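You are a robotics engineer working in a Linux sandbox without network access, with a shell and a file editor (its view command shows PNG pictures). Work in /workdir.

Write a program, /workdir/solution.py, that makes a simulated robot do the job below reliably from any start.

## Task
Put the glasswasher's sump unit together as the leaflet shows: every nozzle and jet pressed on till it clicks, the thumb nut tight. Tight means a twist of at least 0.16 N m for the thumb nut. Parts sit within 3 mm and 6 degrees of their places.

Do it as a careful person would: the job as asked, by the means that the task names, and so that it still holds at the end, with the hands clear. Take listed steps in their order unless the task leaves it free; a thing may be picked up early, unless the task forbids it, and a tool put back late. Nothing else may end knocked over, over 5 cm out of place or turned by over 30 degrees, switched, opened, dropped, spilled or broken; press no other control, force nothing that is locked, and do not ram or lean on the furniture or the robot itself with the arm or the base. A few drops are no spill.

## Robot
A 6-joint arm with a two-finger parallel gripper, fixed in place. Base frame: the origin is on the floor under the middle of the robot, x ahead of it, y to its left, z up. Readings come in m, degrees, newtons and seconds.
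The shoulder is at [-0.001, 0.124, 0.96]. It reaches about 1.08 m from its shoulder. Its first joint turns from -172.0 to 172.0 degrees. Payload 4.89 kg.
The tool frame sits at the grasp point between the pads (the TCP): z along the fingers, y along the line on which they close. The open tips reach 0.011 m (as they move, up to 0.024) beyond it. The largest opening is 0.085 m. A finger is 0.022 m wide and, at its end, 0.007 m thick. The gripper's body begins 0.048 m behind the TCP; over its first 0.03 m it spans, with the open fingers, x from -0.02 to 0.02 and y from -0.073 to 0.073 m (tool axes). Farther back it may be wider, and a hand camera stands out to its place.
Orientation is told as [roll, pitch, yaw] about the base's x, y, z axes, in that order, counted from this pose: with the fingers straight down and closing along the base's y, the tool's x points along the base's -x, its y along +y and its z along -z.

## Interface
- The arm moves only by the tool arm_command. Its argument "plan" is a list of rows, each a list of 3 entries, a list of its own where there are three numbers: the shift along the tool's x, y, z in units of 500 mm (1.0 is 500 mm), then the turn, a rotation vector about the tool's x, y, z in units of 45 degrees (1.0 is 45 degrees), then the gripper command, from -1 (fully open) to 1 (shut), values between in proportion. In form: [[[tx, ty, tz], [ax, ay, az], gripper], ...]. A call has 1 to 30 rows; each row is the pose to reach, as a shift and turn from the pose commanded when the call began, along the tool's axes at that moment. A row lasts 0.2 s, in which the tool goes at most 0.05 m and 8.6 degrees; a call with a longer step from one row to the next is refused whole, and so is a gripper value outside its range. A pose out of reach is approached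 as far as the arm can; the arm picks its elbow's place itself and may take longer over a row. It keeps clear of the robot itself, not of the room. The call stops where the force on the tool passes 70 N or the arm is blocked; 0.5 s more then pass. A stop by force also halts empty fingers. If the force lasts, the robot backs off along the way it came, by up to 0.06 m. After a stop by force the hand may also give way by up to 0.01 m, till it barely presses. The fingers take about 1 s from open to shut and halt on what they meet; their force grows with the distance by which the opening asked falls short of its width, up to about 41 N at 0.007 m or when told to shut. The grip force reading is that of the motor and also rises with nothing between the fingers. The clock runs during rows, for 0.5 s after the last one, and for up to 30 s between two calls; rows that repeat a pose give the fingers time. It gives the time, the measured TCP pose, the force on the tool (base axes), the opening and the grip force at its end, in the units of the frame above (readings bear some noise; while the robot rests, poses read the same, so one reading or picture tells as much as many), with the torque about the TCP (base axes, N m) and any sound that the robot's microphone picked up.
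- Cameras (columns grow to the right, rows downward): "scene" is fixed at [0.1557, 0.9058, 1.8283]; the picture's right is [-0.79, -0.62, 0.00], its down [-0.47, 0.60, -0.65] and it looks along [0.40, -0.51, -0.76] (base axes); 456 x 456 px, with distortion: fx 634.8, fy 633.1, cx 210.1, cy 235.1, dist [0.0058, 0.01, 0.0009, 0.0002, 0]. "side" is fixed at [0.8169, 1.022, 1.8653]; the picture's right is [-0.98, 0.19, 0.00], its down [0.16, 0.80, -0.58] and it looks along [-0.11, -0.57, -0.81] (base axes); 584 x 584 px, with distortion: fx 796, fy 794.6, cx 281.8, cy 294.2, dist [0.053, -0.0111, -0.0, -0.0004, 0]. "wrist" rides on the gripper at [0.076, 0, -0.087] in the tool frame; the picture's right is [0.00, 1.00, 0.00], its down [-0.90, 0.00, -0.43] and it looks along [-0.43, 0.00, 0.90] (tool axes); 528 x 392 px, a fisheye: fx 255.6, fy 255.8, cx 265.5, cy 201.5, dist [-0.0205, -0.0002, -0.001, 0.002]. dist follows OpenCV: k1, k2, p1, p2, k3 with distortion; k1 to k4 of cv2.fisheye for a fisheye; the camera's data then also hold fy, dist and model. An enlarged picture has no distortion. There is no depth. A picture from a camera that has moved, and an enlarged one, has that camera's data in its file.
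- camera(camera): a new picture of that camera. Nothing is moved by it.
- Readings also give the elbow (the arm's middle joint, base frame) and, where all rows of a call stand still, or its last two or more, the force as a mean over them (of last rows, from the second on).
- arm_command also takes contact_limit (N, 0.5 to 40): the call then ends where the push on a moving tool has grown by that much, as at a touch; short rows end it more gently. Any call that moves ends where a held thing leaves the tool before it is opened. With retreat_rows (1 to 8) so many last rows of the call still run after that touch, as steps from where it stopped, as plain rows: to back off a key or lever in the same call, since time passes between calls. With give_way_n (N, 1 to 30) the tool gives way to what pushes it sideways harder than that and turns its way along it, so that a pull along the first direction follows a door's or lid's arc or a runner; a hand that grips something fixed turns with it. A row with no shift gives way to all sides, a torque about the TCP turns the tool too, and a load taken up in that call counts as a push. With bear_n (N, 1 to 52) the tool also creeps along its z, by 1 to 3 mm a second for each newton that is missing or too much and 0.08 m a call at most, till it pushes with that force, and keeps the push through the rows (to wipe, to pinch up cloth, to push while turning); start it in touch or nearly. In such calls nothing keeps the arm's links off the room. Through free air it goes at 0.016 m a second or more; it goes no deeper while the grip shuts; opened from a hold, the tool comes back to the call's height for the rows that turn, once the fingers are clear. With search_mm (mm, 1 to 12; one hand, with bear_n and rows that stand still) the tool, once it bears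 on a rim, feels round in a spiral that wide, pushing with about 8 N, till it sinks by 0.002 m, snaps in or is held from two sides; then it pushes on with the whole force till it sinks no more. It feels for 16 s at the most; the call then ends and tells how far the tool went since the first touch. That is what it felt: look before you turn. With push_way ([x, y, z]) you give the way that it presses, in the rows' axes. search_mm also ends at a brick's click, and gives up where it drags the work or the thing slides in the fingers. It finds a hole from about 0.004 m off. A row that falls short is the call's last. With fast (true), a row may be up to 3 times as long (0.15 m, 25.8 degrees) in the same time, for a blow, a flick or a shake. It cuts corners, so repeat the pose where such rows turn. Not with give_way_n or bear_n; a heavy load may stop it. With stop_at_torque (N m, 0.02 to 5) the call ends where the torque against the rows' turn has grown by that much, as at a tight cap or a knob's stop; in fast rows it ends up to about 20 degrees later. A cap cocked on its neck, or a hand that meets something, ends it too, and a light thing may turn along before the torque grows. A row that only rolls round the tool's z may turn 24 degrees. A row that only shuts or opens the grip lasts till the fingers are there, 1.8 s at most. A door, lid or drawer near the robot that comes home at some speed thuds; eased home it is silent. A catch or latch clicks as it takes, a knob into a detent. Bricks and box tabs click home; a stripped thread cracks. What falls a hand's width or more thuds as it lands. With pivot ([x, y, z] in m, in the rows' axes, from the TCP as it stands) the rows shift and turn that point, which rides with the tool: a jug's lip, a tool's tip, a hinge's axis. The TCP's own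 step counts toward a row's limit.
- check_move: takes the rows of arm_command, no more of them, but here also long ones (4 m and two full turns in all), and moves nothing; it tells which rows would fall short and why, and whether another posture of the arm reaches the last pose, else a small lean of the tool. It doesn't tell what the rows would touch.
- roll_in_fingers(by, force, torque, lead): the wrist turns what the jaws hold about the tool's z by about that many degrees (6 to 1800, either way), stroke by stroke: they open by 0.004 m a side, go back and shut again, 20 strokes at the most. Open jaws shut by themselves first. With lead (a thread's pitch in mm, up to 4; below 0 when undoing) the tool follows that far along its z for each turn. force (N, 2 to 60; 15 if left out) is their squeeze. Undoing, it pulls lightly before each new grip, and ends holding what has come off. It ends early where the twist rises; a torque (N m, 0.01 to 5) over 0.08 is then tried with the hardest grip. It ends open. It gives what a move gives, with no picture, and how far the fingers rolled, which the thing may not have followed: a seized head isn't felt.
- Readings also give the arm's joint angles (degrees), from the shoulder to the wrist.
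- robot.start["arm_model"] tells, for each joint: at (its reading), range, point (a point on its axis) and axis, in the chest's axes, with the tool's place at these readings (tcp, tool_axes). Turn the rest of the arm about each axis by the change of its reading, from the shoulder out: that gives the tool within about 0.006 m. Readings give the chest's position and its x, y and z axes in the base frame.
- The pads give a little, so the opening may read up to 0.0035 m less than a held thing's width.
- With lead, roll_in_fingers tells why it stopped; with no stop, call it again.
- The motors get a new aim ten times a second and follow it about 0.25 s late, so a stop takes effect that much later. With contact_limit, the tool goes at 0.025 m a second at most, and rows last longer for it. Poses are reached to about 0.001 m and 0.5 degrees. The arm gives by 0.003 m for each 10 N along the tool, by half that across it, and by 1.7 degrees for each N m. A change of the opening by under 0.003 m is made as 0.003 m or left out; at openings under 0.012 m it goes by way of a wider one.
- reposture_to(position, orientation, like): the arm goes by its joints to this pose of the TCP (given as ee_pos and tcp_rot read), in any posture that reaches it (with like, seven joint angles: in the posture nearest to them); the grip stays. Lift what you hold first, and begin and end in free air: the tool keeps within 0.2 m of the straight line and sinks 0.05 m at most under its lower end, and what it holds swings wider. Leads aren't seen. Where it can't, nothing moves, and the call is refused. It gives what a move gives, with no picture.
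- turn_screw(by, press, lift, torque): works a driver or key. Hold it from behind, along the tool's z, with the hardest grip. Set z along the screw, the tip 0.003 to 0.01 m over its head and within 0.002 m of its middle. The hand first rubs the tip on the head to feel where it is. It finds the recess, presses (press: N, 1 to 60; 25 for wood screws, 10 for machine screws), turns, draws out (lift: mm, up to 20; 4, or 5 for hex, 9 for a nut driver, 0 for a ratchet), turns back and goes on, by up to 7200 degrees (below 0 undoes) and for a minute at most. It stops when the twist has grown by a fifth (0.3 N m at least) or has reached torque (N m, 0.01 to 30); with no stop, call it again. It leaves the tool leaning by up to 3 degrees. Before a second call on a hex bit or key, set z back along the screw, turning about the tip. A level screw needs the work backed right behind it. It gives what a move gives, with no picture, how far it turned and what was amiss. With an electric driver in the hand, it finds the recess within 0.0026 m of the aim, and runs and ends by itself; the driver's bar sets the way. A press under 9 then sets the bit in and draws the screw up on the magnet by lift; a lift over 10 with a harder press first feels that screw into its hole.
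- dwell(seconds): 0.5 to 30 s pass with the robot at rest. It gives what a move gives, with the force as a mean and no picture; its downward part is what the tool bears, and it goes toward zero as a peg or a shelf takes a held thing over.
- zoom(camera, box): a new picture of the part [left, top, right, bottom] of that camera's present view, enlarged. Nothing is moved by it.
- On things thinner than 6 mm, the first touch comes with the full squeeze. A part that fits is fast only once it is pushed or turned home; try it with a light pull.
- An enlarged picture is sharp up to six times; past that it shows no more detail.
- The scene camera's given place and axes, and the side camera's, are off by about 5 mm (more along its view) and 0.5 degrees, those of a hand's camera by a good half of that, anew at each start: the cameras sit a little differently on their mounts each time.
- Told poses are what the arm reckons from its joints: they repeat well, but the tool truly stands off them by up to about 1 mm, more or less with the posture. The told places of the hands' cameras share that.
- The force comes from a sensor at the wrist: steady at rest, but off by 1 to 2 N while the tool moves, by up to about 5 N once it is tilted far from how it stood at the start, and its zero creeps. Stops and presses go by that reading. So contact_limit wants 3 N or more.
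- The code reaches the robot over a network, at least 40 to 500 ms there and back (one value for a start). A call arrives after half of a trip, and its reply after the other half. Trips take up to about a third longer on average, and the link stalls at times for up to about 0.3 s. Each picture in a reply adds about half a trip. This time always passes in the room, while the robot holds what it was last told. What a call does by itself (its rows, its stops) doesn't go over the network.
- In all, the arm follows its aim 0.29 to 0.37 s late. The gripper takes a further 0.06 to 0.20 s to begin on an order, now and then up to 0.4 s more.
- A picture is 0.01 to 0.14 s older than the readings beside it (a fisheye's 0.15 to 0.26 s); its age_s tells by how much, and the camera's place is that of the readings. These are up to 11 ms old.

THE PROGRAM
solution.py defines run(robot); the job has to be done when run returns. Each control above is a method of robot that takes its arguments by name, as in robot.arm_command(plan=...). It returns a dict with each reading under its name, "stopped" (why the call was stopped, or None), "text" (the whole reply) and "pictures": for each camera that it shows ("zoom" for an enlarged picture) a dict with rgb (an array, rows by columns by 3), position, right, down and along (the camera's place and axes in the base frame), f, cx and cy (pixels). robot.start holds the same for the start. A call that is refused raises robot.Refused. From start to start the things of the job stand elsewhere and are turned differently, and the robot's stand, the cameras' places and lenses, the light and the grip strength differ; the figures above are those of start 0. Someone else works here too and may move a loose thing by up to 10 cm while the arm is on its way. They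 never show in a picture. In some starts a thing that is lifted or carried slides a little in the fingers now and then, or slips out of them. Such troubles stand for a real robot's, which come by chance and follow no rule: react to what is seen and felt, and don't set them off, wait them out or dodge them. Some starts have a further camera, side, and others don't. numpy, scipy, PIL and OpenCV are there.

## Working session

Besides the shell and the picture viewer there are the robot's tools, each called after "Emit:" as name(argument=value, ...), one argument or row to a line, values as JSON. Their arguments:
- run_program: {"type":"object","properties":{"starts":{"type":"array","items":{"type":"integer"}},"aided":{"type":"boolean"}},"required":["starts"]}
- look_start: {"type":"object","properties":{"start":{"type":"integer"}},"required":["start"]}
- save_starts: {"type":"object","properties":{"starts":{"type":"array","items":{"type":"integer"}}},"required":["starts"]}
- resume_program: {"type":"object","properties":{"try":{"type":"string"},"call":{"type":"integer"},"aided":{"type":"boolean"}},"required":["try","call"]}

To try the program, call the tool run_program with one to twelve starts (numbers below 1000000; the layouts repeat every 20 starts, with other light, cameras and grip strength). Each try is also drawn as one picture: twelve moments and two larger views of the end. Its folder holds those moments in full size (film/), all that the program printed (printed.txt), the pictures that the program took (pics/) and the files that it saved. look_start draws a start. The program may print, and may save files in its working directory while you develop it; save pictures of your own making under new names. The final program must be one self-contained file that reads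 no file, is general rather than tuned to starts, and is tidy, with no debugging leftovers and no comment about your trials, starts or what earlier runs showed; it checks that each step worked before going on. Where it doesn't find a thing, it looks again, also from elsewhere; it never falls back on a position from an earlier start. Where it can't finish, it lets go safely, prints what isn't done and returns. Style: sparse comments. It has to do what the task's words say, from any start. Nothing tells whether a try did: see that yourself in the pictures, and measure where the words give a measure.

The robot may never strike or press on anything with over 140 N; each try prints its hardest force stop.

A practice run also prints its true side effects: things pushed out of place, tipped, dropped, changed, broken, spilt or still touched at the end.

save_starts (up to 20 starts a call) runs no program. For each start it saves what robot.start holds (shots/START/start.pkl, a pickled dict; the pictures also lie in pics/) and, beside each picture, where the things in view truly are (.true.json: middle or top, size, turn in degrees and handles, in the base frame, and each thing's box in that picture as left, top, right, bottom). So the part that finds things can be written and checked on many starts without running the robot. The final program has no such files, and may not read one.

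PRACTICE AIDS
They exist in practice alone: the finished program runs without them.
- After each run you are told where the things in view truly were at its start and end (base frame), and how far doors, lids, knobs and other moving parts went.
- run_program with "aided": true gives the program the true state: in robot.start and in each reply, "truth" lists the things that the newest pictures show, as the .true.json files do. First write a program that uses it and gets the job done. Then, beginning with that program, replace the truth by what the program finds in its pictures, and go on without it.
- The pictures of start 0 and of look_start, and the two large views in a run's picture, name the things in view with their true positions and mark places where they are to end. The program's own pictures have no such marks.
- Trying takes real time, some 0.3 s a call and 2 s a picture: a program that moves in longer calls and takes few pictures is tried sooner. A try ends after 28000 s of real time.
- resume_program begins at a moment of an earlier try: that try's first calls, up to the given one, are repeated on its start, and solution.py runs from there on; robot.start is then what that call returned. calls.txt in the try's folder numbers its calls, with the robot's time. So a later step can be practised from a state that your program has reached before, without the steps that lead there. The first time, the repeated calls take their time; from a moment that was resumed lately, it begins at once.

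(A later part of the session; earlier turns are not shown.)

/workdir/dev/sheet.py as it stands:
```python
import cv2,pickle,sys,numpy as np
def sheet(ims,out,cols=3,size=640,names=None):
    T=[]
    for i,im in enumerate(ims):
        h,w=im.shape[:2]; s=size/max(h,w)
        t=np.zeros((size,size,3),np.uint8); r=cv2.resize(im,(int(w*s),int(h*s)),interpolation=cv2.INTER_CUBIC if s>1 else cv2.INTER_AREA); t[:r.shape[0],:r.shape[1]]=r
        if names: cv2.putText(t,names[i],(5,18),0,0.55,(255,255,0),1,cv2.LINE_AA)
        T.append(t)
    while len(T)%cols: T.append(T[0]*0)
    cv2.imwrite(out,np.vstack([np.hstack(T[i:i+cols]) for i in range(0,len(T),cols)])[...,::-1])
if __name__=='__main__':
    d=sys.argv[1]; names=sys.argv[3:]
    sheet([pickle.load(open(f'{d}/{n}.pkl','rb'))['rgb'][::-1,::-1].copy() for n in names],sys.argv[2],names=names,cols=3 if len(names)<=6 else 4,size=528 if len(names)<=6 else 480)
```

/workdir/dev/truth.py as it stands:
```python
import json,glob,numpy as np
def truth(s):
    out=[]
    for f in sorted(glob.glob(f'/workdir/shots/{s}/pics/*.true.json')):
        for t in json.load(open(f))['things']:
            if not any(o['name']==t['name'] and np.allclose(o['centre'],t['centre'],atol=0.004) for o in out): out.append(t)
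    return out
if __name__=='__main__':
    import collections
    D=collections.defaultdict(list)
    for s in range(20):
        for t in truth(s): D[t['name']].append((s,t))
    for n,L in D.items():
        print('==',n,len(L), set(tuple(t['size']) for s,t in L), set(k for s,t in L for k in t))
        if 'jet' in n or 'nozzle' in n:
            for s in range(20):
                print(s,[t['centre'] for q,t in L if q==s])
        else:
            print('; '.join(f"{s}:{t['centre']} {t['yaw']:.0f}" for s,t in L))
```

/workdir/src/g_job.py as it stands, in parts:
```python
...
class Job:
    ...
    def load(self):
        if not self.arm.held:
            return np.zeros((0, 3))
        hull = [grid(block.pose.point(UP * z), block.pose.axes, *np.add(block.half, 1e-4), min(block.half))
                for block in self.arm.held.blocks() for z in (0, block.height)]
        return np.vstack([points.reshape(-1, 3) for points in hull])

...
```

Emit:
run_program(
  starts=[127,128,129,130,131,132,133,134,135,136,137,138],
)

```text
start 127: the program ran to its end; ended at 1103 s after 539 calls; force stops 0; side effects: none; picture: runs/063_start127/film.png
truly, at the start (base frame, m): sump plate middle [0.617, 0.134, 0.799], turned -90.0 degrees; fine filter middle [0.725, -0.094, 0.744], turned -90.0 degrees; scrap strainer middle [0.634, -0.328, 0.74], turned 22.0 degrees; overflow pipe middle [0.762, 0.102, 0.745], turned -17.0 degrees; bearing ring middle [0.698, 0.359, 0.736], turned -87.0 degrees; wash arm middle [0.606, 0.488, 0.739], turned -177.0 degrees; spacer bush middle [0.746, 0.379, 0.734], turned -67.0 degrees; rinse arm middle [0.61, 0.42, 0.737], turned -177.0 degrees; bearing ring middle [0.623, 0.355, 0.736], turned -87.0 degrees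; wash nozzle middle [0.819, -0.21, 0.728], turned 138.0 degrees; wash nozzle middle [0.458, 0.012, 0.728], turned -173.0 degrees; wash nozzle middle [0.441, -0.148, 0.728], turned 139.0 degrees; wash nozzle middle [0.475, -0.316, 0.728], turned 172.0 degrees; rinse jet middle [0.523, -0.37, 0.728], turned -63.0 degrees; rinse jet middle [0.508, -0.196, 0.734], turned 136.0 degrees; rinse jet middle [0.479, 0.052, 0.728], turned 178.0 degrees
truly, at the end (base frame, m): sump plate middle [0.617, 0.134, 0.799], turned -90.0 degrees; fine filter middle [0.568, 0.219, 0.76], turned -40.0 degrees; scrap strainer middle [0.568, 0.219, 0.774], turned 82.0 degrees; overflow pipe middle [0.568, 0.049, 0.767], turned -47.0 degrees; bearing ring middle [0.617, 0.134, 0.862], turned -99.0 degrees; wash arm middle [0.616, 0.134, 0.813], turned 90.0 degrees; spacer bush middle [0.617, 0.134, 0.832], turned -78.0 degrees; rinse arm middle [0.616, 0.134, 0.851], turned 180.0 degrees; bearing ring middle [0.616, 0.134, 0.797], turned -111.0 degrees; wash nozzle middle [0.617, 0.249, 0.826], turned 104.0 degrees; wash nozzle middle [0.616, 0.074, 0.826], turned 60.0 degrees; wash nozzle middle [0.617, 0.194, 0.826], turned -131.0 degrees; wash nozzle middle [0.616, 0.019, 0.826], turned -89.0 degrees; rinse jet middle [0.724, 0.133, 0.862], turned -4.0 degrees; rinse jet middle [0.671, 0.133, 0.862], turned 135.0 degrees; rinse jet middle [0.561, 0.134, 0.862], turned 156.0 degrees
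Trying again: the wash nozzle isn't where it was

start 128: the program ran to its end; ended at 1181 s after 537 calls; force stops 0; side effects: none; picture: runs/063_start128/film.png
truly, at the start (base frame, m): sump plate middle [0.686, -0.402, 0.799], turned -135.0 degrees; fine filter middle [0.592, -0.634, 0.744], turned -135.0 degrees; scrap strainer middle [0.633, -0.833, 0.74], turned 164.0 degrees; overflow pipe middle [0.377, -0.768, 0.745], turned 26.0 degrees; bearing ring middle [0.891, -0.313, 0.736], turned -135.0 degrees; wash arm middle [0.925, -0.158, 0.739], turned 135.0 degrees; spacer bush middle [0.726, -0.179, 0.734], turned -85.0 degrees; rinse arm middle [0.877, -0.206, 0.737], turned 135.0 degrees; bearing ring middle [0.838, -0.26, 0.736], turned -135.0 degrees; wash nozzle middle [0.742, -0.555, 0.728], turned -130.0 degrees; wash nozzle middle [0.626, -0.244, 0.728], turned 69.0 degrees; wash nozzle middle [0.451, -0.378, 0.728], turned 8.0 degrees; wash nozzle middle [0.297, -0.719, 0.728], turned 11.0 degrees; rinse jet middle [0.817, -0.477, 0.728], turned -2.0 degrees; rinse jet middle [0.422, -0.404, 0.728], turned -36.0 degrees; rinse jet middle [0.242, -0.654, 0.728], turned 50.0 degrees
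truly, at the end (base frame, m): sump plate middle [0.686, -0.402, 0.799], turned -135.0 degrees; fine filter middle [0.71, -0.307, 0.76], turned -90.0 degrees; scrap strainer middle [0.71, -0.308, 0.774], turned -171.0 degrees; overflow pipe middle [0.59, -0.428, 0.767], turned 81.0 degrees; bearing ring middle [0.686, -0.402, 0.862], turned -139.0 degrees; wash arm middle [0.685, -0.402, 0.813], turned 45.0 degrees; spacer bush middle [0.685, -0.402, 0.832], turned -110.0 degrees; rinse arm middle [0.685, -0.402, 0.851], turned 135.0 degrees; bearing ring middle [0.685, -0.403, 0.797], turned -151.0 degrees; wash nozzle middle [0.643, -0.444, 0.826], turned 145.0 degrees; wash nozzle middle [0.728, -0.36, 0.826], turned 153.0 degrees; wash nozzle middle [0.603, -0.483, 0.826], turned -8.0 degrees; wash nozzle middle [0.767, -0.321, 0.826], turned 146.0 degrees; rinse jet middle [0.724, -0.441, 0.862], turned -1.0 degrees; rinse jet middle [0.609, -0.326, 0.862], turned -57.0 degrees; rinse jet middle [0.762, -0.479, 0.862], turned 95.0 degrees
Trying again: the rinse arm slipped out of the fingers
Trying again: the thumb nut has slid in the fingers
Trying again: the rinse jet slipped out of the fingers

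start 129: the program ran to its end; ended at 1096 s after 524 calls; force stops 0; side effects: none; picture: runs/063_start129/film.png
truly, at the start (base frame, m): sump plate middle [0.664, 0.045, 0.799], turned -90.0 degrees; fine filter middle [0.775, -0.194, 0.744], turned -90.0 degrees; scrap strainer middle [0.753, -0.424, 0.74], turned 83.0 degrees; overflow pipe middle [0.955, -0.311, 0.745], turned 18.0 degrees; bearing ring middle [0.759, 0.258, 0.736], turned -95.0 degrees; wash arm middle [0.685, 0.398, 0.739], turned 175.0 degrees; spacer bush middle [0.511, 0.092, 0.728], turned -160.0 degrees; rinse arm middle [0.679, 0.33, 0.737], turned 175.0 degrees; bearing ring middle [0.684, 0.264, 0.736], turned -95.0 degrees; wash nozzle middle [0.491, -0.308, 0.728], turned 23.0 degrees; wash nozzle middle [0.542, -0.156, 0.734], turned 45.0 degrees; wash nozzle middle [0.568, -0.401, 0.728], turned -168.0 degrees; wash nozzle middle [0.624, -0.436, 0.728], turned 36.0 degrees; rinse jet middle [0.492, -0.09, 0.728], turned 68.0 degrees; rinse jet middle [0.522, -0.011, 0.728], turned 103.0 degrees; rinse jet middle [0.546, -0.208, 0.734], turned -71.0 degrees
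truly, at the end (base frame, m): sump plate middle [0.664, 0.044, 0.799], turned -90.0 degrees; fine filter middle [0.614, 0.13, 0.76], turned -75.0 degrees; scrap strainer middle [0.614, 0.13, 0.774], turned 123.0 degrees; overflow pipe middle [0.614, -0.04, 0.767], turned 28.0 degrees; bearing ring middle [0.664, 0.045, 0.862], turned -105.0 degrees; wash arm middle [0.663, 0.045, 0.813], turned 90.0 degrees; spacer bush middle [0.663, 0.044, 0.832], turned -170.0 degrees; rinse arm middle [0.664, 0.045, 0.851], turned -179.0 degrees; bearing ring middle [0.664, 0.045, 0.797], turned -106.0 degrees; wash nozzle middle [0.663, 0.105, 0.826], turned 113.0 degrees; wash nozzle middle [0.664, -0.015, 0.826], turned 6.0 degrees; wash nozzle middle [0.664, -0.07, 0.826], turned -176.0 degrees; wash nozzle middle [0.662, 0.16, 0.826], turned 23.0 degrees; rinse jet middle [0.719, 0.046, 0.862], turned 69.0 degrees; rinse jet middle [0.609, 0.044, 0.862], turned -176.0 degrees; rinse jet middle [0.556, 0.043, 0.862], turned -70.0 degrees
Trying again: the rinse jet slipped out of the fingers

start 130: the program ran to its end; ended at 915 s after 494 calls; force stops 0; side effects: none; picture: runs/063_start130/film.png
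truly, at the start (base frame, m): sump plate middle [0.667, 0.084, 0.799], turned -90.0 degrees; fine filter middle [0.775, -0.144, 0.744], turned -90.0 degrees; scrap strainer middle [0.775, -0.218, 0.746], turned -90.0 degrees; overflow pipe middle [0.683, -0.376, 0.745], turned -101.0 degrees; bearing ring middle [0.757, 0.307, 0.736], turned -93.0 degrees; wash arm middle [0.679, 0.446, 0.739], turned 177.0 degrees; spacer bush middle [0.504, 0.106, 0.728], turned 157.0 degrees; rinse arm middle [0.676, 0.378, 0.737], turned 177.0 degrees; bearing ring middle [0.682, 0.311, 0.736], turned -93.0 degrees; wash nozzle middle [0.49, -0.182, 0.728], turned -117.0 degrees; wash nozzle middle [0.48, -0.243, 0.728], turned 130.0 degrees; wash nozzle middle [0.629, -0.359, 0.728], turned -16.0 degrees; wash nozzle middle [0.908, -0.297, 0.728], turned 38.0 degrees; rinse jet middle [0.849, 0.119, 0.728], turned -96.0 degrees; rinse jet middle [0.493, 0.047, 0.728], turned -114.0 degrees; rinse jet middle [0.591, -0.378, 0.728], turned -57.0 degrees
truly, at the end (base frame, m): sump plate middle [0.667, 0.084, 0.799], turned -90.0 degrees; fine filter middle [0.618, 0.169, 0.76], turned -56.0 degrees; scrap strainer middle [0.618, 0.169, 0.774], turned -70.0 degrees; overflow pipe middle [0.616, -0.001, 0.767], turned -71.0 degrees; bearing ring middle [0.667, 0.083, 0.862], turned -104.0 degrees; wash arm middle [0.666, 0.084, 0.813], turned 89.0 degrees; spacer bush middle [0.666, 0.084, 0.832], turned 157.0 degrees; rinse arm middle [0.666, 0.084, 0.851], turned -180.0 degrees; bearing ring middle [0.667, 0.083, 0.797], turned -115.0 degrees; wash nozzle middle [0.666, 0.024, 0.826], turned 166.0 degrees; wash nozzle middle [0.667, 0.144, 0.826], turned -144.0 degrees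; wash nozzle middle [0.665, -0.031, 0.826], turned -63.0 degrees; wash nozzle middle [0.668, 0.199, 0.826], turned 168.0 degrees; rinse jet middle [0.721, 0.084, 0.862], turned -85.0 degrees; rinse jet middle [0.611, 0.083, 0.862], turned -108.0 degrees; rinse jet middle [0.774, 0.084, 0.862], turned 4.0 degrees

start 131: the program ran to its end; ended at 1047 s after 510 calls; force stops 0; side effects: none; picture: runs/063_start131/film.png
truly, at the start (base frame, m): sump plate middle [0.617, 0.134, 0.799], turned -90.0 degrees; fine filter middle [0.725, -0.094, 0.744], turned -90.0 degrees; scrap strainer middle [0.785, 0.105, 0.74], turned 66.0 degrees; overflow pipe middle [0.719, -0.232, 0.751], turned -90.0 degrees; bearing ring middle [0.708, 0.343, 0.736], turned -90.0 degrees; wash arm middle [0.622, 0.477, 0.739], turned -180.0 degrees; spacer bush middle [0.754, 0.355, 0.734], turned 18.0 degrees; rinse arm middle [0.623, 0.409, 0.737], turned -180.0 degrees; bearing ring middle [0.633, 0.343, 0.736], turned -90.0 degrees; wash nozzle middle [0.43, -0.09, 0.728], turned 154.0 degrees; wash nozzle middle [0.588, -0.358, 0.728], turned -99.0 degrees; wash nozzle middle [0.841, -0.23, 0.728], turned -16.0 degrees; wash nozzle middle [0.436, -0.275, 0.728], turned -15.0 degrees; rinse jet middle [0.443, -0.187, 0.728], turned 116.0 degrees; rinse jet middle [0.482, -0.009, 0.728], turned 79.0 degrees; rinse jet middle [0.432, 0.039, 0.728], turned 8.0 degrees
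truly, at the end (base frame, m): sump plate middle [0.617, 0.134, 0.799], turned -90.0 degrees; fine filter middle [0.567, 0.219, 0.76], turned -40.0 degrees; scrap strainer middle [0.568, 0.219, 0.774], turned 76.0 degrees; overflow pipe middle [0.567, 0.049, 0.767], turned -89.0 degrees; bearing ring middle [0.617, 0.134, 0.862], turned -90.0 degrees; wash arm middle [0.616, 0.134, 0.813], turned 90.0 degrees; spacer bush middle [0.616, 0.134, 0.832], turned 5.0 degrees; rinse arm middle [0.616, 0.134, 0.851], turned 180.0 degrees; bearing ring middle [0.616, 0.134, 0.797], turned -99.0 degrees; wash nozzle middle [0.616, 0.074, 0.826], turned 64.0 degrees; wash nozzle middle [0.616, 0.249, 0.826], turned 46.0 degrees; wash nozzle middle [0.616, 0.194, 0.826], turned 113.0 degrees; wash nozzle middle [0.616, 0.019, 0.826], turned 75.0 degrees; rinse jet middle [0.508, 0.134, 0.862], turned 116.0 degrees; rinse jet middle [0.561, 0.134, 0.862], turned 98.0 degrees; rinse jet middle [0.671, 0.134, 0.862], turned -4.0 degrees

start 132: the program ran to its end; ended at 1073 s after 468 calls; force stops 0; side effects: none; picture: runs/063_start132/film.png
truly, at the start (base frame, m): sump plate middle [0.567, 0.234, 0.799], turned -90.0 degrees; fine filter middle [0.675, 0.006, 0.744], turned -90.0 degrees; scrap strainer middle [0.675, -0.068, 0.746], turned -90.0 degrees; overflow pipe middle [0.669, -0.132, 0.751], turned -90.0 degrees; bearing ring middle [0.672, 0.455, 0.736], turned -91.0 degrees; wash arm middle [0.59, 0.59, 0.739], turned 179.0 degrees; spacer bush middle [0.723, 0.265, 0.728], turned -166.0 degrees; rinse arm middle [0.589, 0.522, 0.737], turned 179.0 degrees; bearing ring middle [0.597, 0.456, 0.736], turned -91.0 degrees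; wash nozzle middle [0.784, -0.102, 0.728], turned 163.0 degrees; wash nozzle middle [0.655, -0.23, 0.728], turned -92.0 degrees; wash nozzle middle [0.419, 0.25, 0.728], turned 26.0 degrees; wash nozzle middle [0.618, -0.215, 0.728], turned 76.0 degrees; rinse jet middle [0.394, 0.009, 0.728], turned 5.0 degrees; rinse jet middle [0.384, 0.049, 0.728], turned 115.0 degrees; rinse jet middle [0.415, 0.184, 0.728], turned 25.0 degrees
truly, at the end (base frame, m): sump plate middle [0.567, 0.234, 0.799], turned -90.0 degrees; fine filter middle [0.517, 0.319, 0.76], turned -60.0 degrees; scrap strainer middle [0.518, 0.319, 0.774], turned -55.0 degrees; overflow pipe middle [0.517, 0.149, 0.767], turned -60.0 degrees; bearing ring middle [0.567, 0.234, 0.862], turned -90.0 degrees; wash arm middle [0.566, 0.234, 0.813], turned 89.0 degrees; spacer bush middle [0.566, 0.234, 0.832], turned -165.0 degrees; rinse arm middle [0.566, 0.234, 0.851], turned -180.0 degrees; bearing ring middle [0.566, 0.234, 0.797], turned -91.0 degrees; wash nozzle middle [0.567, 0.294, 0.826], turned -87.0 degrees; wash nozzle middle [0.568, 0.349, 0.826], turned 34.0 degrees; wash nozzle middle [0.565, 0.174, 0.826], turned -75.0 degrees; wash nozzle middle [0.565, 0.119, 0.826], turned 33.0 degrees; rinse jet middle [0.458, 0.234, 0.862], turned 6.0 degrees; rinse jet middle [0.621, 0.234, 0.862], turned 164.0 degrees; rinse jet middle [0.511, 0.234, 0.862], turned 115.0 degrees
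Trying again: the rinse arm isn't where it was

start 133: the program ran to its end; ended at 1207 s after 517 calls; force stops 0; side effects: none; picture: runs/063_start133/film.png
truly, at the start (base frame, m): sump plate middle [0.556, -0.051, 0.799], turned -90.0 degrees; fine filter middle [0.675, -0.294, 0.744], turned -90.0 degrees; scrap strainer middle [0.614, -0.539, 0.74], turned -111.0 degrees; overflow pipe middle [0.399, -0.333, 0.745], turned 154.0 degrees; bearing ring middle [0.687, 0.166, 0.736], turned -88.0 degrees; wash arm middle [0.596, 0.296, 0.739], turned -178.0 degrees; spacer bush middle [0.473, 0.128, 0.734], turned -131.0 degrees; rinse arm middle [0.599, 0.228, 0.737], turned -178.0 degrees; bearing ring middle [0.612, 0.162, 0.736], turned -88.0 degrees; wash nozzle middle [0.745, -0.003, 0.728], turned 157.0 degrees; wash nozzle middle [0.742, -0.088, 0.728], turned -104.0 degrees; wash nozzle middle [0.414, -0.185, 0.728], turned -19.0 degrees; wash nozzle middle [0.79, -0.5, 0.728], turned -42.0 degrees; rinse jet middle [0.835, -0.354, 0.728], turned 163.0 degrees; rinse jet middle [0.383, -0.096, 0.728], turned 79.0 degrees; rinse jet middle [0.458, -0.433, 0.734], turned 17.0 degrees
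truly, at the end (base frame, m): sump plate middle [0.556, -0.051, 0.799], turned -90.0 degrees; fine filter middle [0.506, 0.034, 0.76], turned -70.0 degrees; scrap strainer middle [0.507, 0.035, 0.774], turned -62.0 degrees; overflow pipe middle [0.506, -0.136, 0.767], turned -164.0 degrees; bearing ring middle [0.556, -0.051, 0.862], turned -94.0 degrees; wash arm middle [0.555, -0.051, 0.813], turned 90.0 degrees; spacer bush middle [0.555, -0.051, 0.832], turned -152.0 degrees; rinse arm middle [0.556, -0.051, 0.851], turned 180.0 degrees; bearing ring middle [0.556, -0.051, 0.797], turned -107.0 degrees; wash nozzle middle [0.555, -0.166, 0.826], turned 20.0 degrees; wash nozzle middle [0.555, -0.111, 0.826], turned 176.0 degrees; wash nozzle middle [0.555, 0.009, 0.826], turned 72.0 degrees; wash nozzle middle [0.555, 0.064, 0.826], turned -82.0 degrees; rinse jet middle [0.448, -0.051, 0.862], turned -137.0 degrees; rinse jet middle [0.501, -0.051, 0.862], turned 88.0 degrees; rinse jet middle [0.611, -0.051, 0.862], turned 37.0 degrees
Trying again: the overflow pipe isn't where it was
Trying again: the wash nozzle missed its peg

start 134: the program ran to its end; ended at 969 s after 534 calls; force stops 0; side effects: none; picture: runs/063_start134/film.png
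truly, at the start (base frame, m): sump plate middle [0.748, 0.194, 0.799], turned -93.0 degrees; fine filter middle [0.875, -0.044, 0.744], turned -90.0 degrees; scrap strainer middle [0.974, -0.258, 0.74], turned 1.0 degrees; overflow pipe middle [0.684, -0.268, 0.745], turned -95.0 degrees; bearing ring middle [0.868, 0.409, 0.736], turned -91.0 degrees; wash arm middle [0.786, 0.545, 0.739], turned 179.0 degrees; spacer bush middle [0.91, 0.292, 0.728], turned -48.0 degrees; rinse arm middle [0.785, 0.477, 0.737], turned 179.0 degrees; bearing ring middle [0.793, 0.41, 0.736], turned -91.0 degrees; wash nozzle middle [0.65, -0.084, 0.734], turned 92.0 degrees; wash nozzle middle [0.593, -0.043, 0.728], turned -65.0 degrees; wash nozzle middle [0.58, -0.088, 0.728], turned 89.0 degrees; wash nozzle middle [0.648, -0.147, 0.734], turned 100.0 degrees; rinse jet middle [0.608, 0.305, 0.728], turned 151.0 degrees; rinse jet middle [0.944, 0.169, 0.728], turned -145.0 degrees; rinse jet middle [0.59, -0.127, 0.728], turned 20.0 degrees
truly, at the end (base frame, m): sump plate middle [0.748, 0.194, 0.799], turned -93.0 degrees; fine filter middle [0.703, 0.281, 0.76], turned -53.0 degrees; scrap strainer middle [0.703, 0.281, 0.774], turned 38.0 degrees; overflow pipe middle [0.693, 0.112, 0.767], turned -49.0 degrees; bearing ring middle [0.748, 0.194, 0.862], turned -94.0 degrees; wash arm middle [0.747, 0.194, 0.813], turned 87.0 degrees; spacer bush middle [0.747, 0.194, 0.832], turned -51.0 degrees; rinse arm middle [0.748, 0.194, 0.851], turned 177.0 degrees; bearing ring middle [0.747, 0.194, 0.797], turned -95.0 degrees; wash nozzle middle [0.75, 0.254, 0.826], turned 179.0 degrees; wash nozzle middle [0.744, 0.134, 0.826], turned -137.0 degrees; wash nozzle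 middle [0.742, 0.079, 0.826], turned 47.0 degrees; wash nozzle middle [0.753, 0.308, 0.827], turned -156.0 degrees; rinse jet middle [0.693, 0.197, 0.862], turned 138.0 degrees; rinse jet middle [0.803, 0.192, 0.862], turned -177.0 degrees; rinse jet middle [0.64, 0.2, 0.862], turned 17.0 degrees
Trying again: the wash nozzle missed its peg
Trying again: the wash nozzle missed its peg

start 135: the program ran to its end; ended at 1028 s after 511 calls; force stops 0; side effects: none; picture: runs/063_start135/film.png
truly, at the start (base frame, m): sump plate middle [0.496, -0.377, 0.799], turned -135.0 degrees; fine filter middle [0.411, -0.614, 0.744], turned -135.0 degrees; scrap strainer middle [0.111, -0.653, 0.74], turned -157.0 degrees; overflow pipe middle [0.309, -0.708, 0.751], turned -135.0 degrees; bearing ring middle [0.699, -0.278, 0.736], turned -137.0 degrees; wash arm middle [0.74, -0.125, 0.739], turned 133.0 degrees; spacer bush middle [0.368, -0.273, 0.728], turned -49.0 degrees; rinse arm middle [0.69, -0.171, 0.737], turned 133.0 degrees; bearing ring middle [0.648, -0.223, 0.736], turned -137.0 degrees; wash nozzle middle [0.094, -0.537, 0.728], turned 161.0 degrees; wash nozzle middle [0.56, -0.548, 0.728], turned 108.0 degrees; wash nozzle middle [0.214, -0.497, 0.734], turned 44.0 degrees; wash nozzle middle [0.252, -0.812, 0.728], turned -98.0 degrees; rinse jet middle [0.295, -0.373, 0.728], turned 79.0 degrees; rinse jet middle [0.2, -0.766, 0.728], turned 115.0 degrees; rinse jet middle [0.172, -0.488, 0.728], turned -158.0 degrees
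truly, at the end (base frame, m): sump plate middle [0.496, -0.377, 0.799], turned -135.0 degrees; fine filter middle [0.52, -0.282, 0.76], turned -131.0 degrees; scrap strainer middle [0.519, -0.281, 0.774], turned -102.0 degrees; overflow pipe middle [0.4, -0.401, 0.767], turned -130.0 degrees; bearing ring middle [0.496, -0.376, 0.862], turned -153.0 degrees; wash arm middle [0.495, -0.376, 0.813], turned 44.0 degrees; spacer bush middle [0.495, -0.376, 0.832], turned -35.0 degrees; rinse arm middle [0.496, -0.376, 0.851], turned 135.0 degrees; bearing ring middle [0.496, -0.376, 0.797], turned -156.0 degrees; wash nozzle middle [0.413, -0.456, 0.826], turned -115.0 degrees; wash nozzle middle [0.452, -0.418, 0.826], turned 23.0 degrees; wash nozzle middle [0.538, -0.335, 0.826], turned 149.0 degrees; wash nozzle middle [0.578, -0.296, 0.826], turned -109.0 degrees; rinse jet middle [0.535, -0.416, 0.862], turned 106.0 degrees; rinse jet middle [0.572, -0.453, 0.862], turned -173.0 degrees; rinse jet middle [0.42, -0.3, 0.862], turned -139.0 degrees
Trying again: the fine filter has slid in the fingers

start 136: the program ran to its end; ended at 1015 s after 479 calls; force stops 0; side effects: none; picture: runs/063_start136/film.png
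truly, at the start (base frame, m): sump plate middle [0.617, 0.234, 0.799], turned -90.0 degrees; fine filter middle [0.725, 0.006, 0.744], turned -90.0 degrees; scrap strainer middle [0.736, -0.223, 0.74], turned -13.0 degrees; overflow pipe middle [0.494, -0.229, 0.745], turned 117.0 degrees; bearing ring middle [0.733, 0.442, 0.736], turned -89.0 degrees; wash arm middle [0.646, 0.575, 0.739], turned -179.0 degrees; spacer bush middle [0.514, 0.425, 0.734], turned -103.0 degrees; rinse arm middle [0.647, 0.507, 0.737], turned -179.0 degrees; bearing ring middle [0.658, 0.441, 0.736], turned -89.0 degrees; wash nozzle middle [0.665, -0.212, 0.728], turned -17.0 degrees; wash nozzle middle [0.598, -0.231, 0.728], turned 175.0 degrees; wash nozzle middle [0.477, 0.173, 0.728], turned 179.0 degrees; wash nozzle middle [0.446, -0.161, 0.728], turned -180.0 degrees; rinse jet middle [0.452, 0.219, 0.728], turned -134.0 degrees; rinse jet middle [0.457, 0.366, 0.728], turned 58.0 degrees; rinse jet middle [0.488, -0.117, 0.734], turned -22.0 degrees
truly, at the end (base frame, m): sump plate middle [0.617, 0.234, 0.799], turned -90.0 degrees; fine filter middle [0.567, 0.319, 0.76], turned -49.0 degrees; scrap strainer middle [0.567, 0.319, 0.774], turned 37.0 degrees; overflow pipe middle [0.567, 0.149, 0.767], turned 166.0 degrees; bearing ring middle [0.617, 0.234, 0.862], turned -90.0 degrees; wash arm middle [0.616, 0.234, 0.813], turned 90.0 degrees; spacer bush middle [0.616, 0.234, 0.832], turned 87.0 degrees; rinse arm middle [0.616, 0.234, 0.851], turned -180.0 degrees; bearing ring middle [0.617, 0.234, 0.797], turned -75.0 degrees; wash nozzle middle [0.616, 0.119, 0.826], turned -67.0 degrees; wash nozzle middle [0.617, 0.349, 0.826], turned -56.0 degrees;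 wash nozzle middle [0.616, 0.174, 0.826], turned 103.0 degrees; wash nozzle middle [0.617, 0.294, 0.826], turned -71.0 degrees; rinse jet middle [0.671, 0.234, 0.862], turned -134.0 degrees; rinse jet middle [0.561, 0.234, 0.862], turned 48.0 degrees; rinse jet middle [0.724, 0.234, 0.862], turned -3.0 degrees

start 137: the program ran to its end; ended at 883 s after 459 calls; force stops 0; side effects: none; picture: runs/063_start137/film.png
truly, at the start (base frame, m): sump plate middle [0.667, 0.034, 0.799], turned -90.0 degrees; fine filter middle [0.775, -0.194, 0.744], turned -90.0 degrees; scrap strainer middle [0.659, -0.424, 0.74], turned -34.0 degrees; overflow pipe middle [0.769, -0.332, 0.751], turned -90.0 degrees; bearing ring middle [0.754, 0.254, 0.736], turned -86.0 degrees; wash arm middle [0.66, 0.382, 0.739], turned -176.0 degrees; spacer bush middle [0.745, 0.46, 0.728], turned -153.0 degrees; rinse arm middle [0.665, 0.314, 0.737], turned -176.0 degrees; bearing ring middle [0.679, 0.249, 0.736], turned -86.0 degrees; wash nozzle middle [0.484, 0.03, 0.728], turned 159.0 degrees; wash nozzle middle [0.532, -0.002, 0.728], turned 20.0 degrees; wash nozzle middle [0.49, -0.041, 0.728], turned 59.0 degrees; wash nozzle middle [0.504, -0.194, 0.728], turned -47.0 degrees; rinse jet middle [0.865, 0.039, 0.728], turned 100.0 degrees; rinse jet middle [0.503, -0.085, 0.728], turned -62.0 degrees; rinse jet middle [0.491, -0.296, 0.728], turned 19.0 degrees
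truly, at the end (base frame, m): sump plate middle [0.667, 0.034, 0.799], turned -90.0 degrees; fine filter middle [0.617, 0.118, 0.76], turned -79.0 degrees; scrap strainer middle [0.618, 0.118, 0.774], turned 16.0 degrees; overflow pipe middle [0.617, -0.051, 0.767], turned -59.0 degrees; bearing ring middle [0.667, 0.034, 0.862], turned -108.0 degrees; wash arm middle [0.666, 0.034, 0.813], turned 90.0 degrees; spacer bush middle [0.666, 0.034, 0.832], turned 117.0 degrees; rinse arm middle [0.666, 0.034, 0.851], turned -180.0 degrees; bearing ring middle [0.666, 0.034, 0.797], turned -110.0 degrees; wash nozzle middle [0.667, 0.094, 0.826], turned -62.0 degrees; wash nozzle middle [0.666, -0.026, 0.826], turned -69.0 degrees; wash nozzle middle [0.666, -0.081, 0.826], turned 26.0 degrees; wash nozzle middle [0.667, 0.149, 0.826], turned 43.0 degrees; rinse jet middle [0.611, 0.034, 0.862], turned 128.0 degrees; rinse jet middle [0.721, 0.034, 0.862], turned -42.0 degrees; rinse jet middle [0.558, 0.034, 0.862], turned 20.0 degrees

start 138: the program ran to its end; ended at 1088 s after 472 calls; force stops 0; side effects: none; picture: runs/063_start138/film.png
truly, at the start (base frame, m): sump plate middle [0.617, 0.084, 0.799], turned -90.0 degrees; fine filter middle [0.725, -0.144, 0.744], turned -90.0 degrees; scrap strainer middle [0.845, -0.301, 0.74], turned 78.0 degrees; overflow pipe middle [0.761, -0.008, 0.745], turned -98.0 degrees; bearing ring middle [0.729, 0.304, 0.736], turned -92.0 degrees; wash arm middle [0.648, 0.44, 0.739], turned 178.0 degrees; spacer bush middle [0.765, 0.144, 0.728], turned -135.0 degrees; rinse arm middle [0.646, 0.372, 0.737], turned 178.0 degrees; bearing ring middle [0.654, 0.306, 0.736], turned -92.0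 degrees; wash nozzle middle [0.462, -0.133, 0.728], turned 17.0 degrees; wash nozzle middle [0.585, -0.366, 0.728], turned 112.0 degrees; wash nozzle middle [0.437, -0.326, 0.728], turned -46.0 degrees; wash nozzle middle [0.528, -0.376, 0.728], turned -15.0 degrees; rinse jet middle [0.69, -0.403, 0.728], turned -104.0 degrees; rinse jet middle [0.456, -0.05, 0.728], turned -85.0 degrees; rinse jet middle [0.47, -0.01, 0.728], turned 128.0 degrees
truly, at the end (base frame, m): sump plate middle [0.617, 0.084, 0.799], turned -90.0 degrees; fine filter middle [0.568, 0.169, 0.76], turned -80.0 degrees; scrap strainer middle [0.568, 0.169, 0.774], turned 118.0 degrees; overflow pipe middle [0.567, -0.001, 0.767], turned -128.0 degrees; bearing ring middle [0.618, 0.084, 0.862], turned -101.0 degrees; wash arm middle [0.616, 0.084, 0.813], turned 89.0 degrees; spacer bush middle [0.616, 0.084, 0.832], turned -145.0 degrees; rinse arm middle [0.618, 0.084, 0.851], turned -180.0 degrees; bearing ring middle [0.616, 0.084, 0.797], turned -103.0 degrees; wash nozzle middle [0.616, 0.024, 0.826], turned -73.0 degrees; wash nozzle middle [0.615, -0.031, 0.826], turned 102.0 degrees; wash nozzle middle [0.617, 0.144, 0.826], turned 32.0 degrees; wash nozzle middle [0.618, 0.199, 0.826], turned 126.0 degrees; rinse jet middle [0.726, 0.084, 0.862], turned -26.0 degrees; rinse jet middle [0.673, 0.084, 0.862], turned -65.0 degrees; rinse jet middle [0.563, 0.084, 0.862], turned 149.0 degrees
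```

```bash
cd /workdir/dev && cat > t_close.py <<'EOF'
from lib import *
ims=[];lab=[]
for d in sorted(glob.glob(f'/workdir/runs/{sys.argv[1]}*')):
    fs=sorted(glob.glob(d+'/pics/*.png'),key=lambda f:int(f.split('/')[-1].split('_')[0]))
    got=[]
    for f in fs[-60:]:
        j=json.load(open(f[:-4]+'.json'))
        if abs(j['position'][2]-1.028)<0.004 and abs(j['along'][2]+0.8)<0.03: got.append(f)
    for f in got[-5:]+[fs[-1]]:
        ims.append(cv2.imread(f)[::-1,::-1,::-1].copy()); lab.append(d.split('start')[1])
    print(d[-3:], len(got), sum('roll_in' in l for l in open(d+'/calls.txt')), end='; ')
sheet(ims,'/workdir/dev/a.png',12,150,lab)
EOF
python3 t_close.py 063
```

```text
127 0 3; 128 0 3; 129 0 3; 130 0 3; 131 0 3; 132 0 3; 133 0 3; 134 0 3; 135 0 3; 136 0 3; 137 0 3; 138 0 3; 
```

View /workdir/dev/a.png

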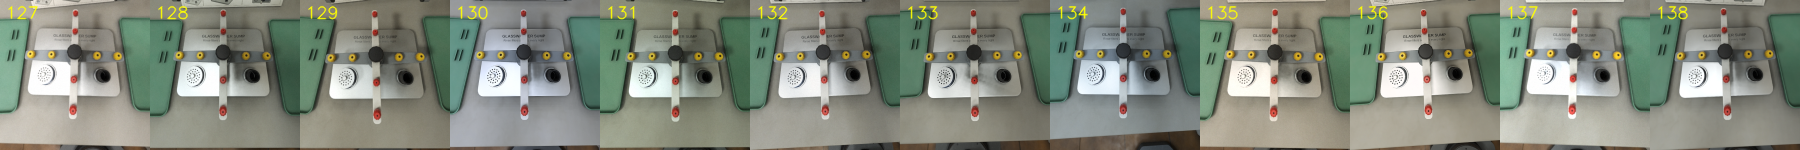

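```bash
cd /workdir/dev && sed -i "s/ and abs(j\['along'\]\[2\]+0.8)<0.03//" t_close.py && python3 t_close.py 063
```

```text
127 13 3; 128 10 3; 129 14 3; 130 14 3; 131 13 3; 132 13 3; 133 13 3; 134 12 3; 135 13 3; 136 12 3; 137 17 3; 138 13 3; 
```

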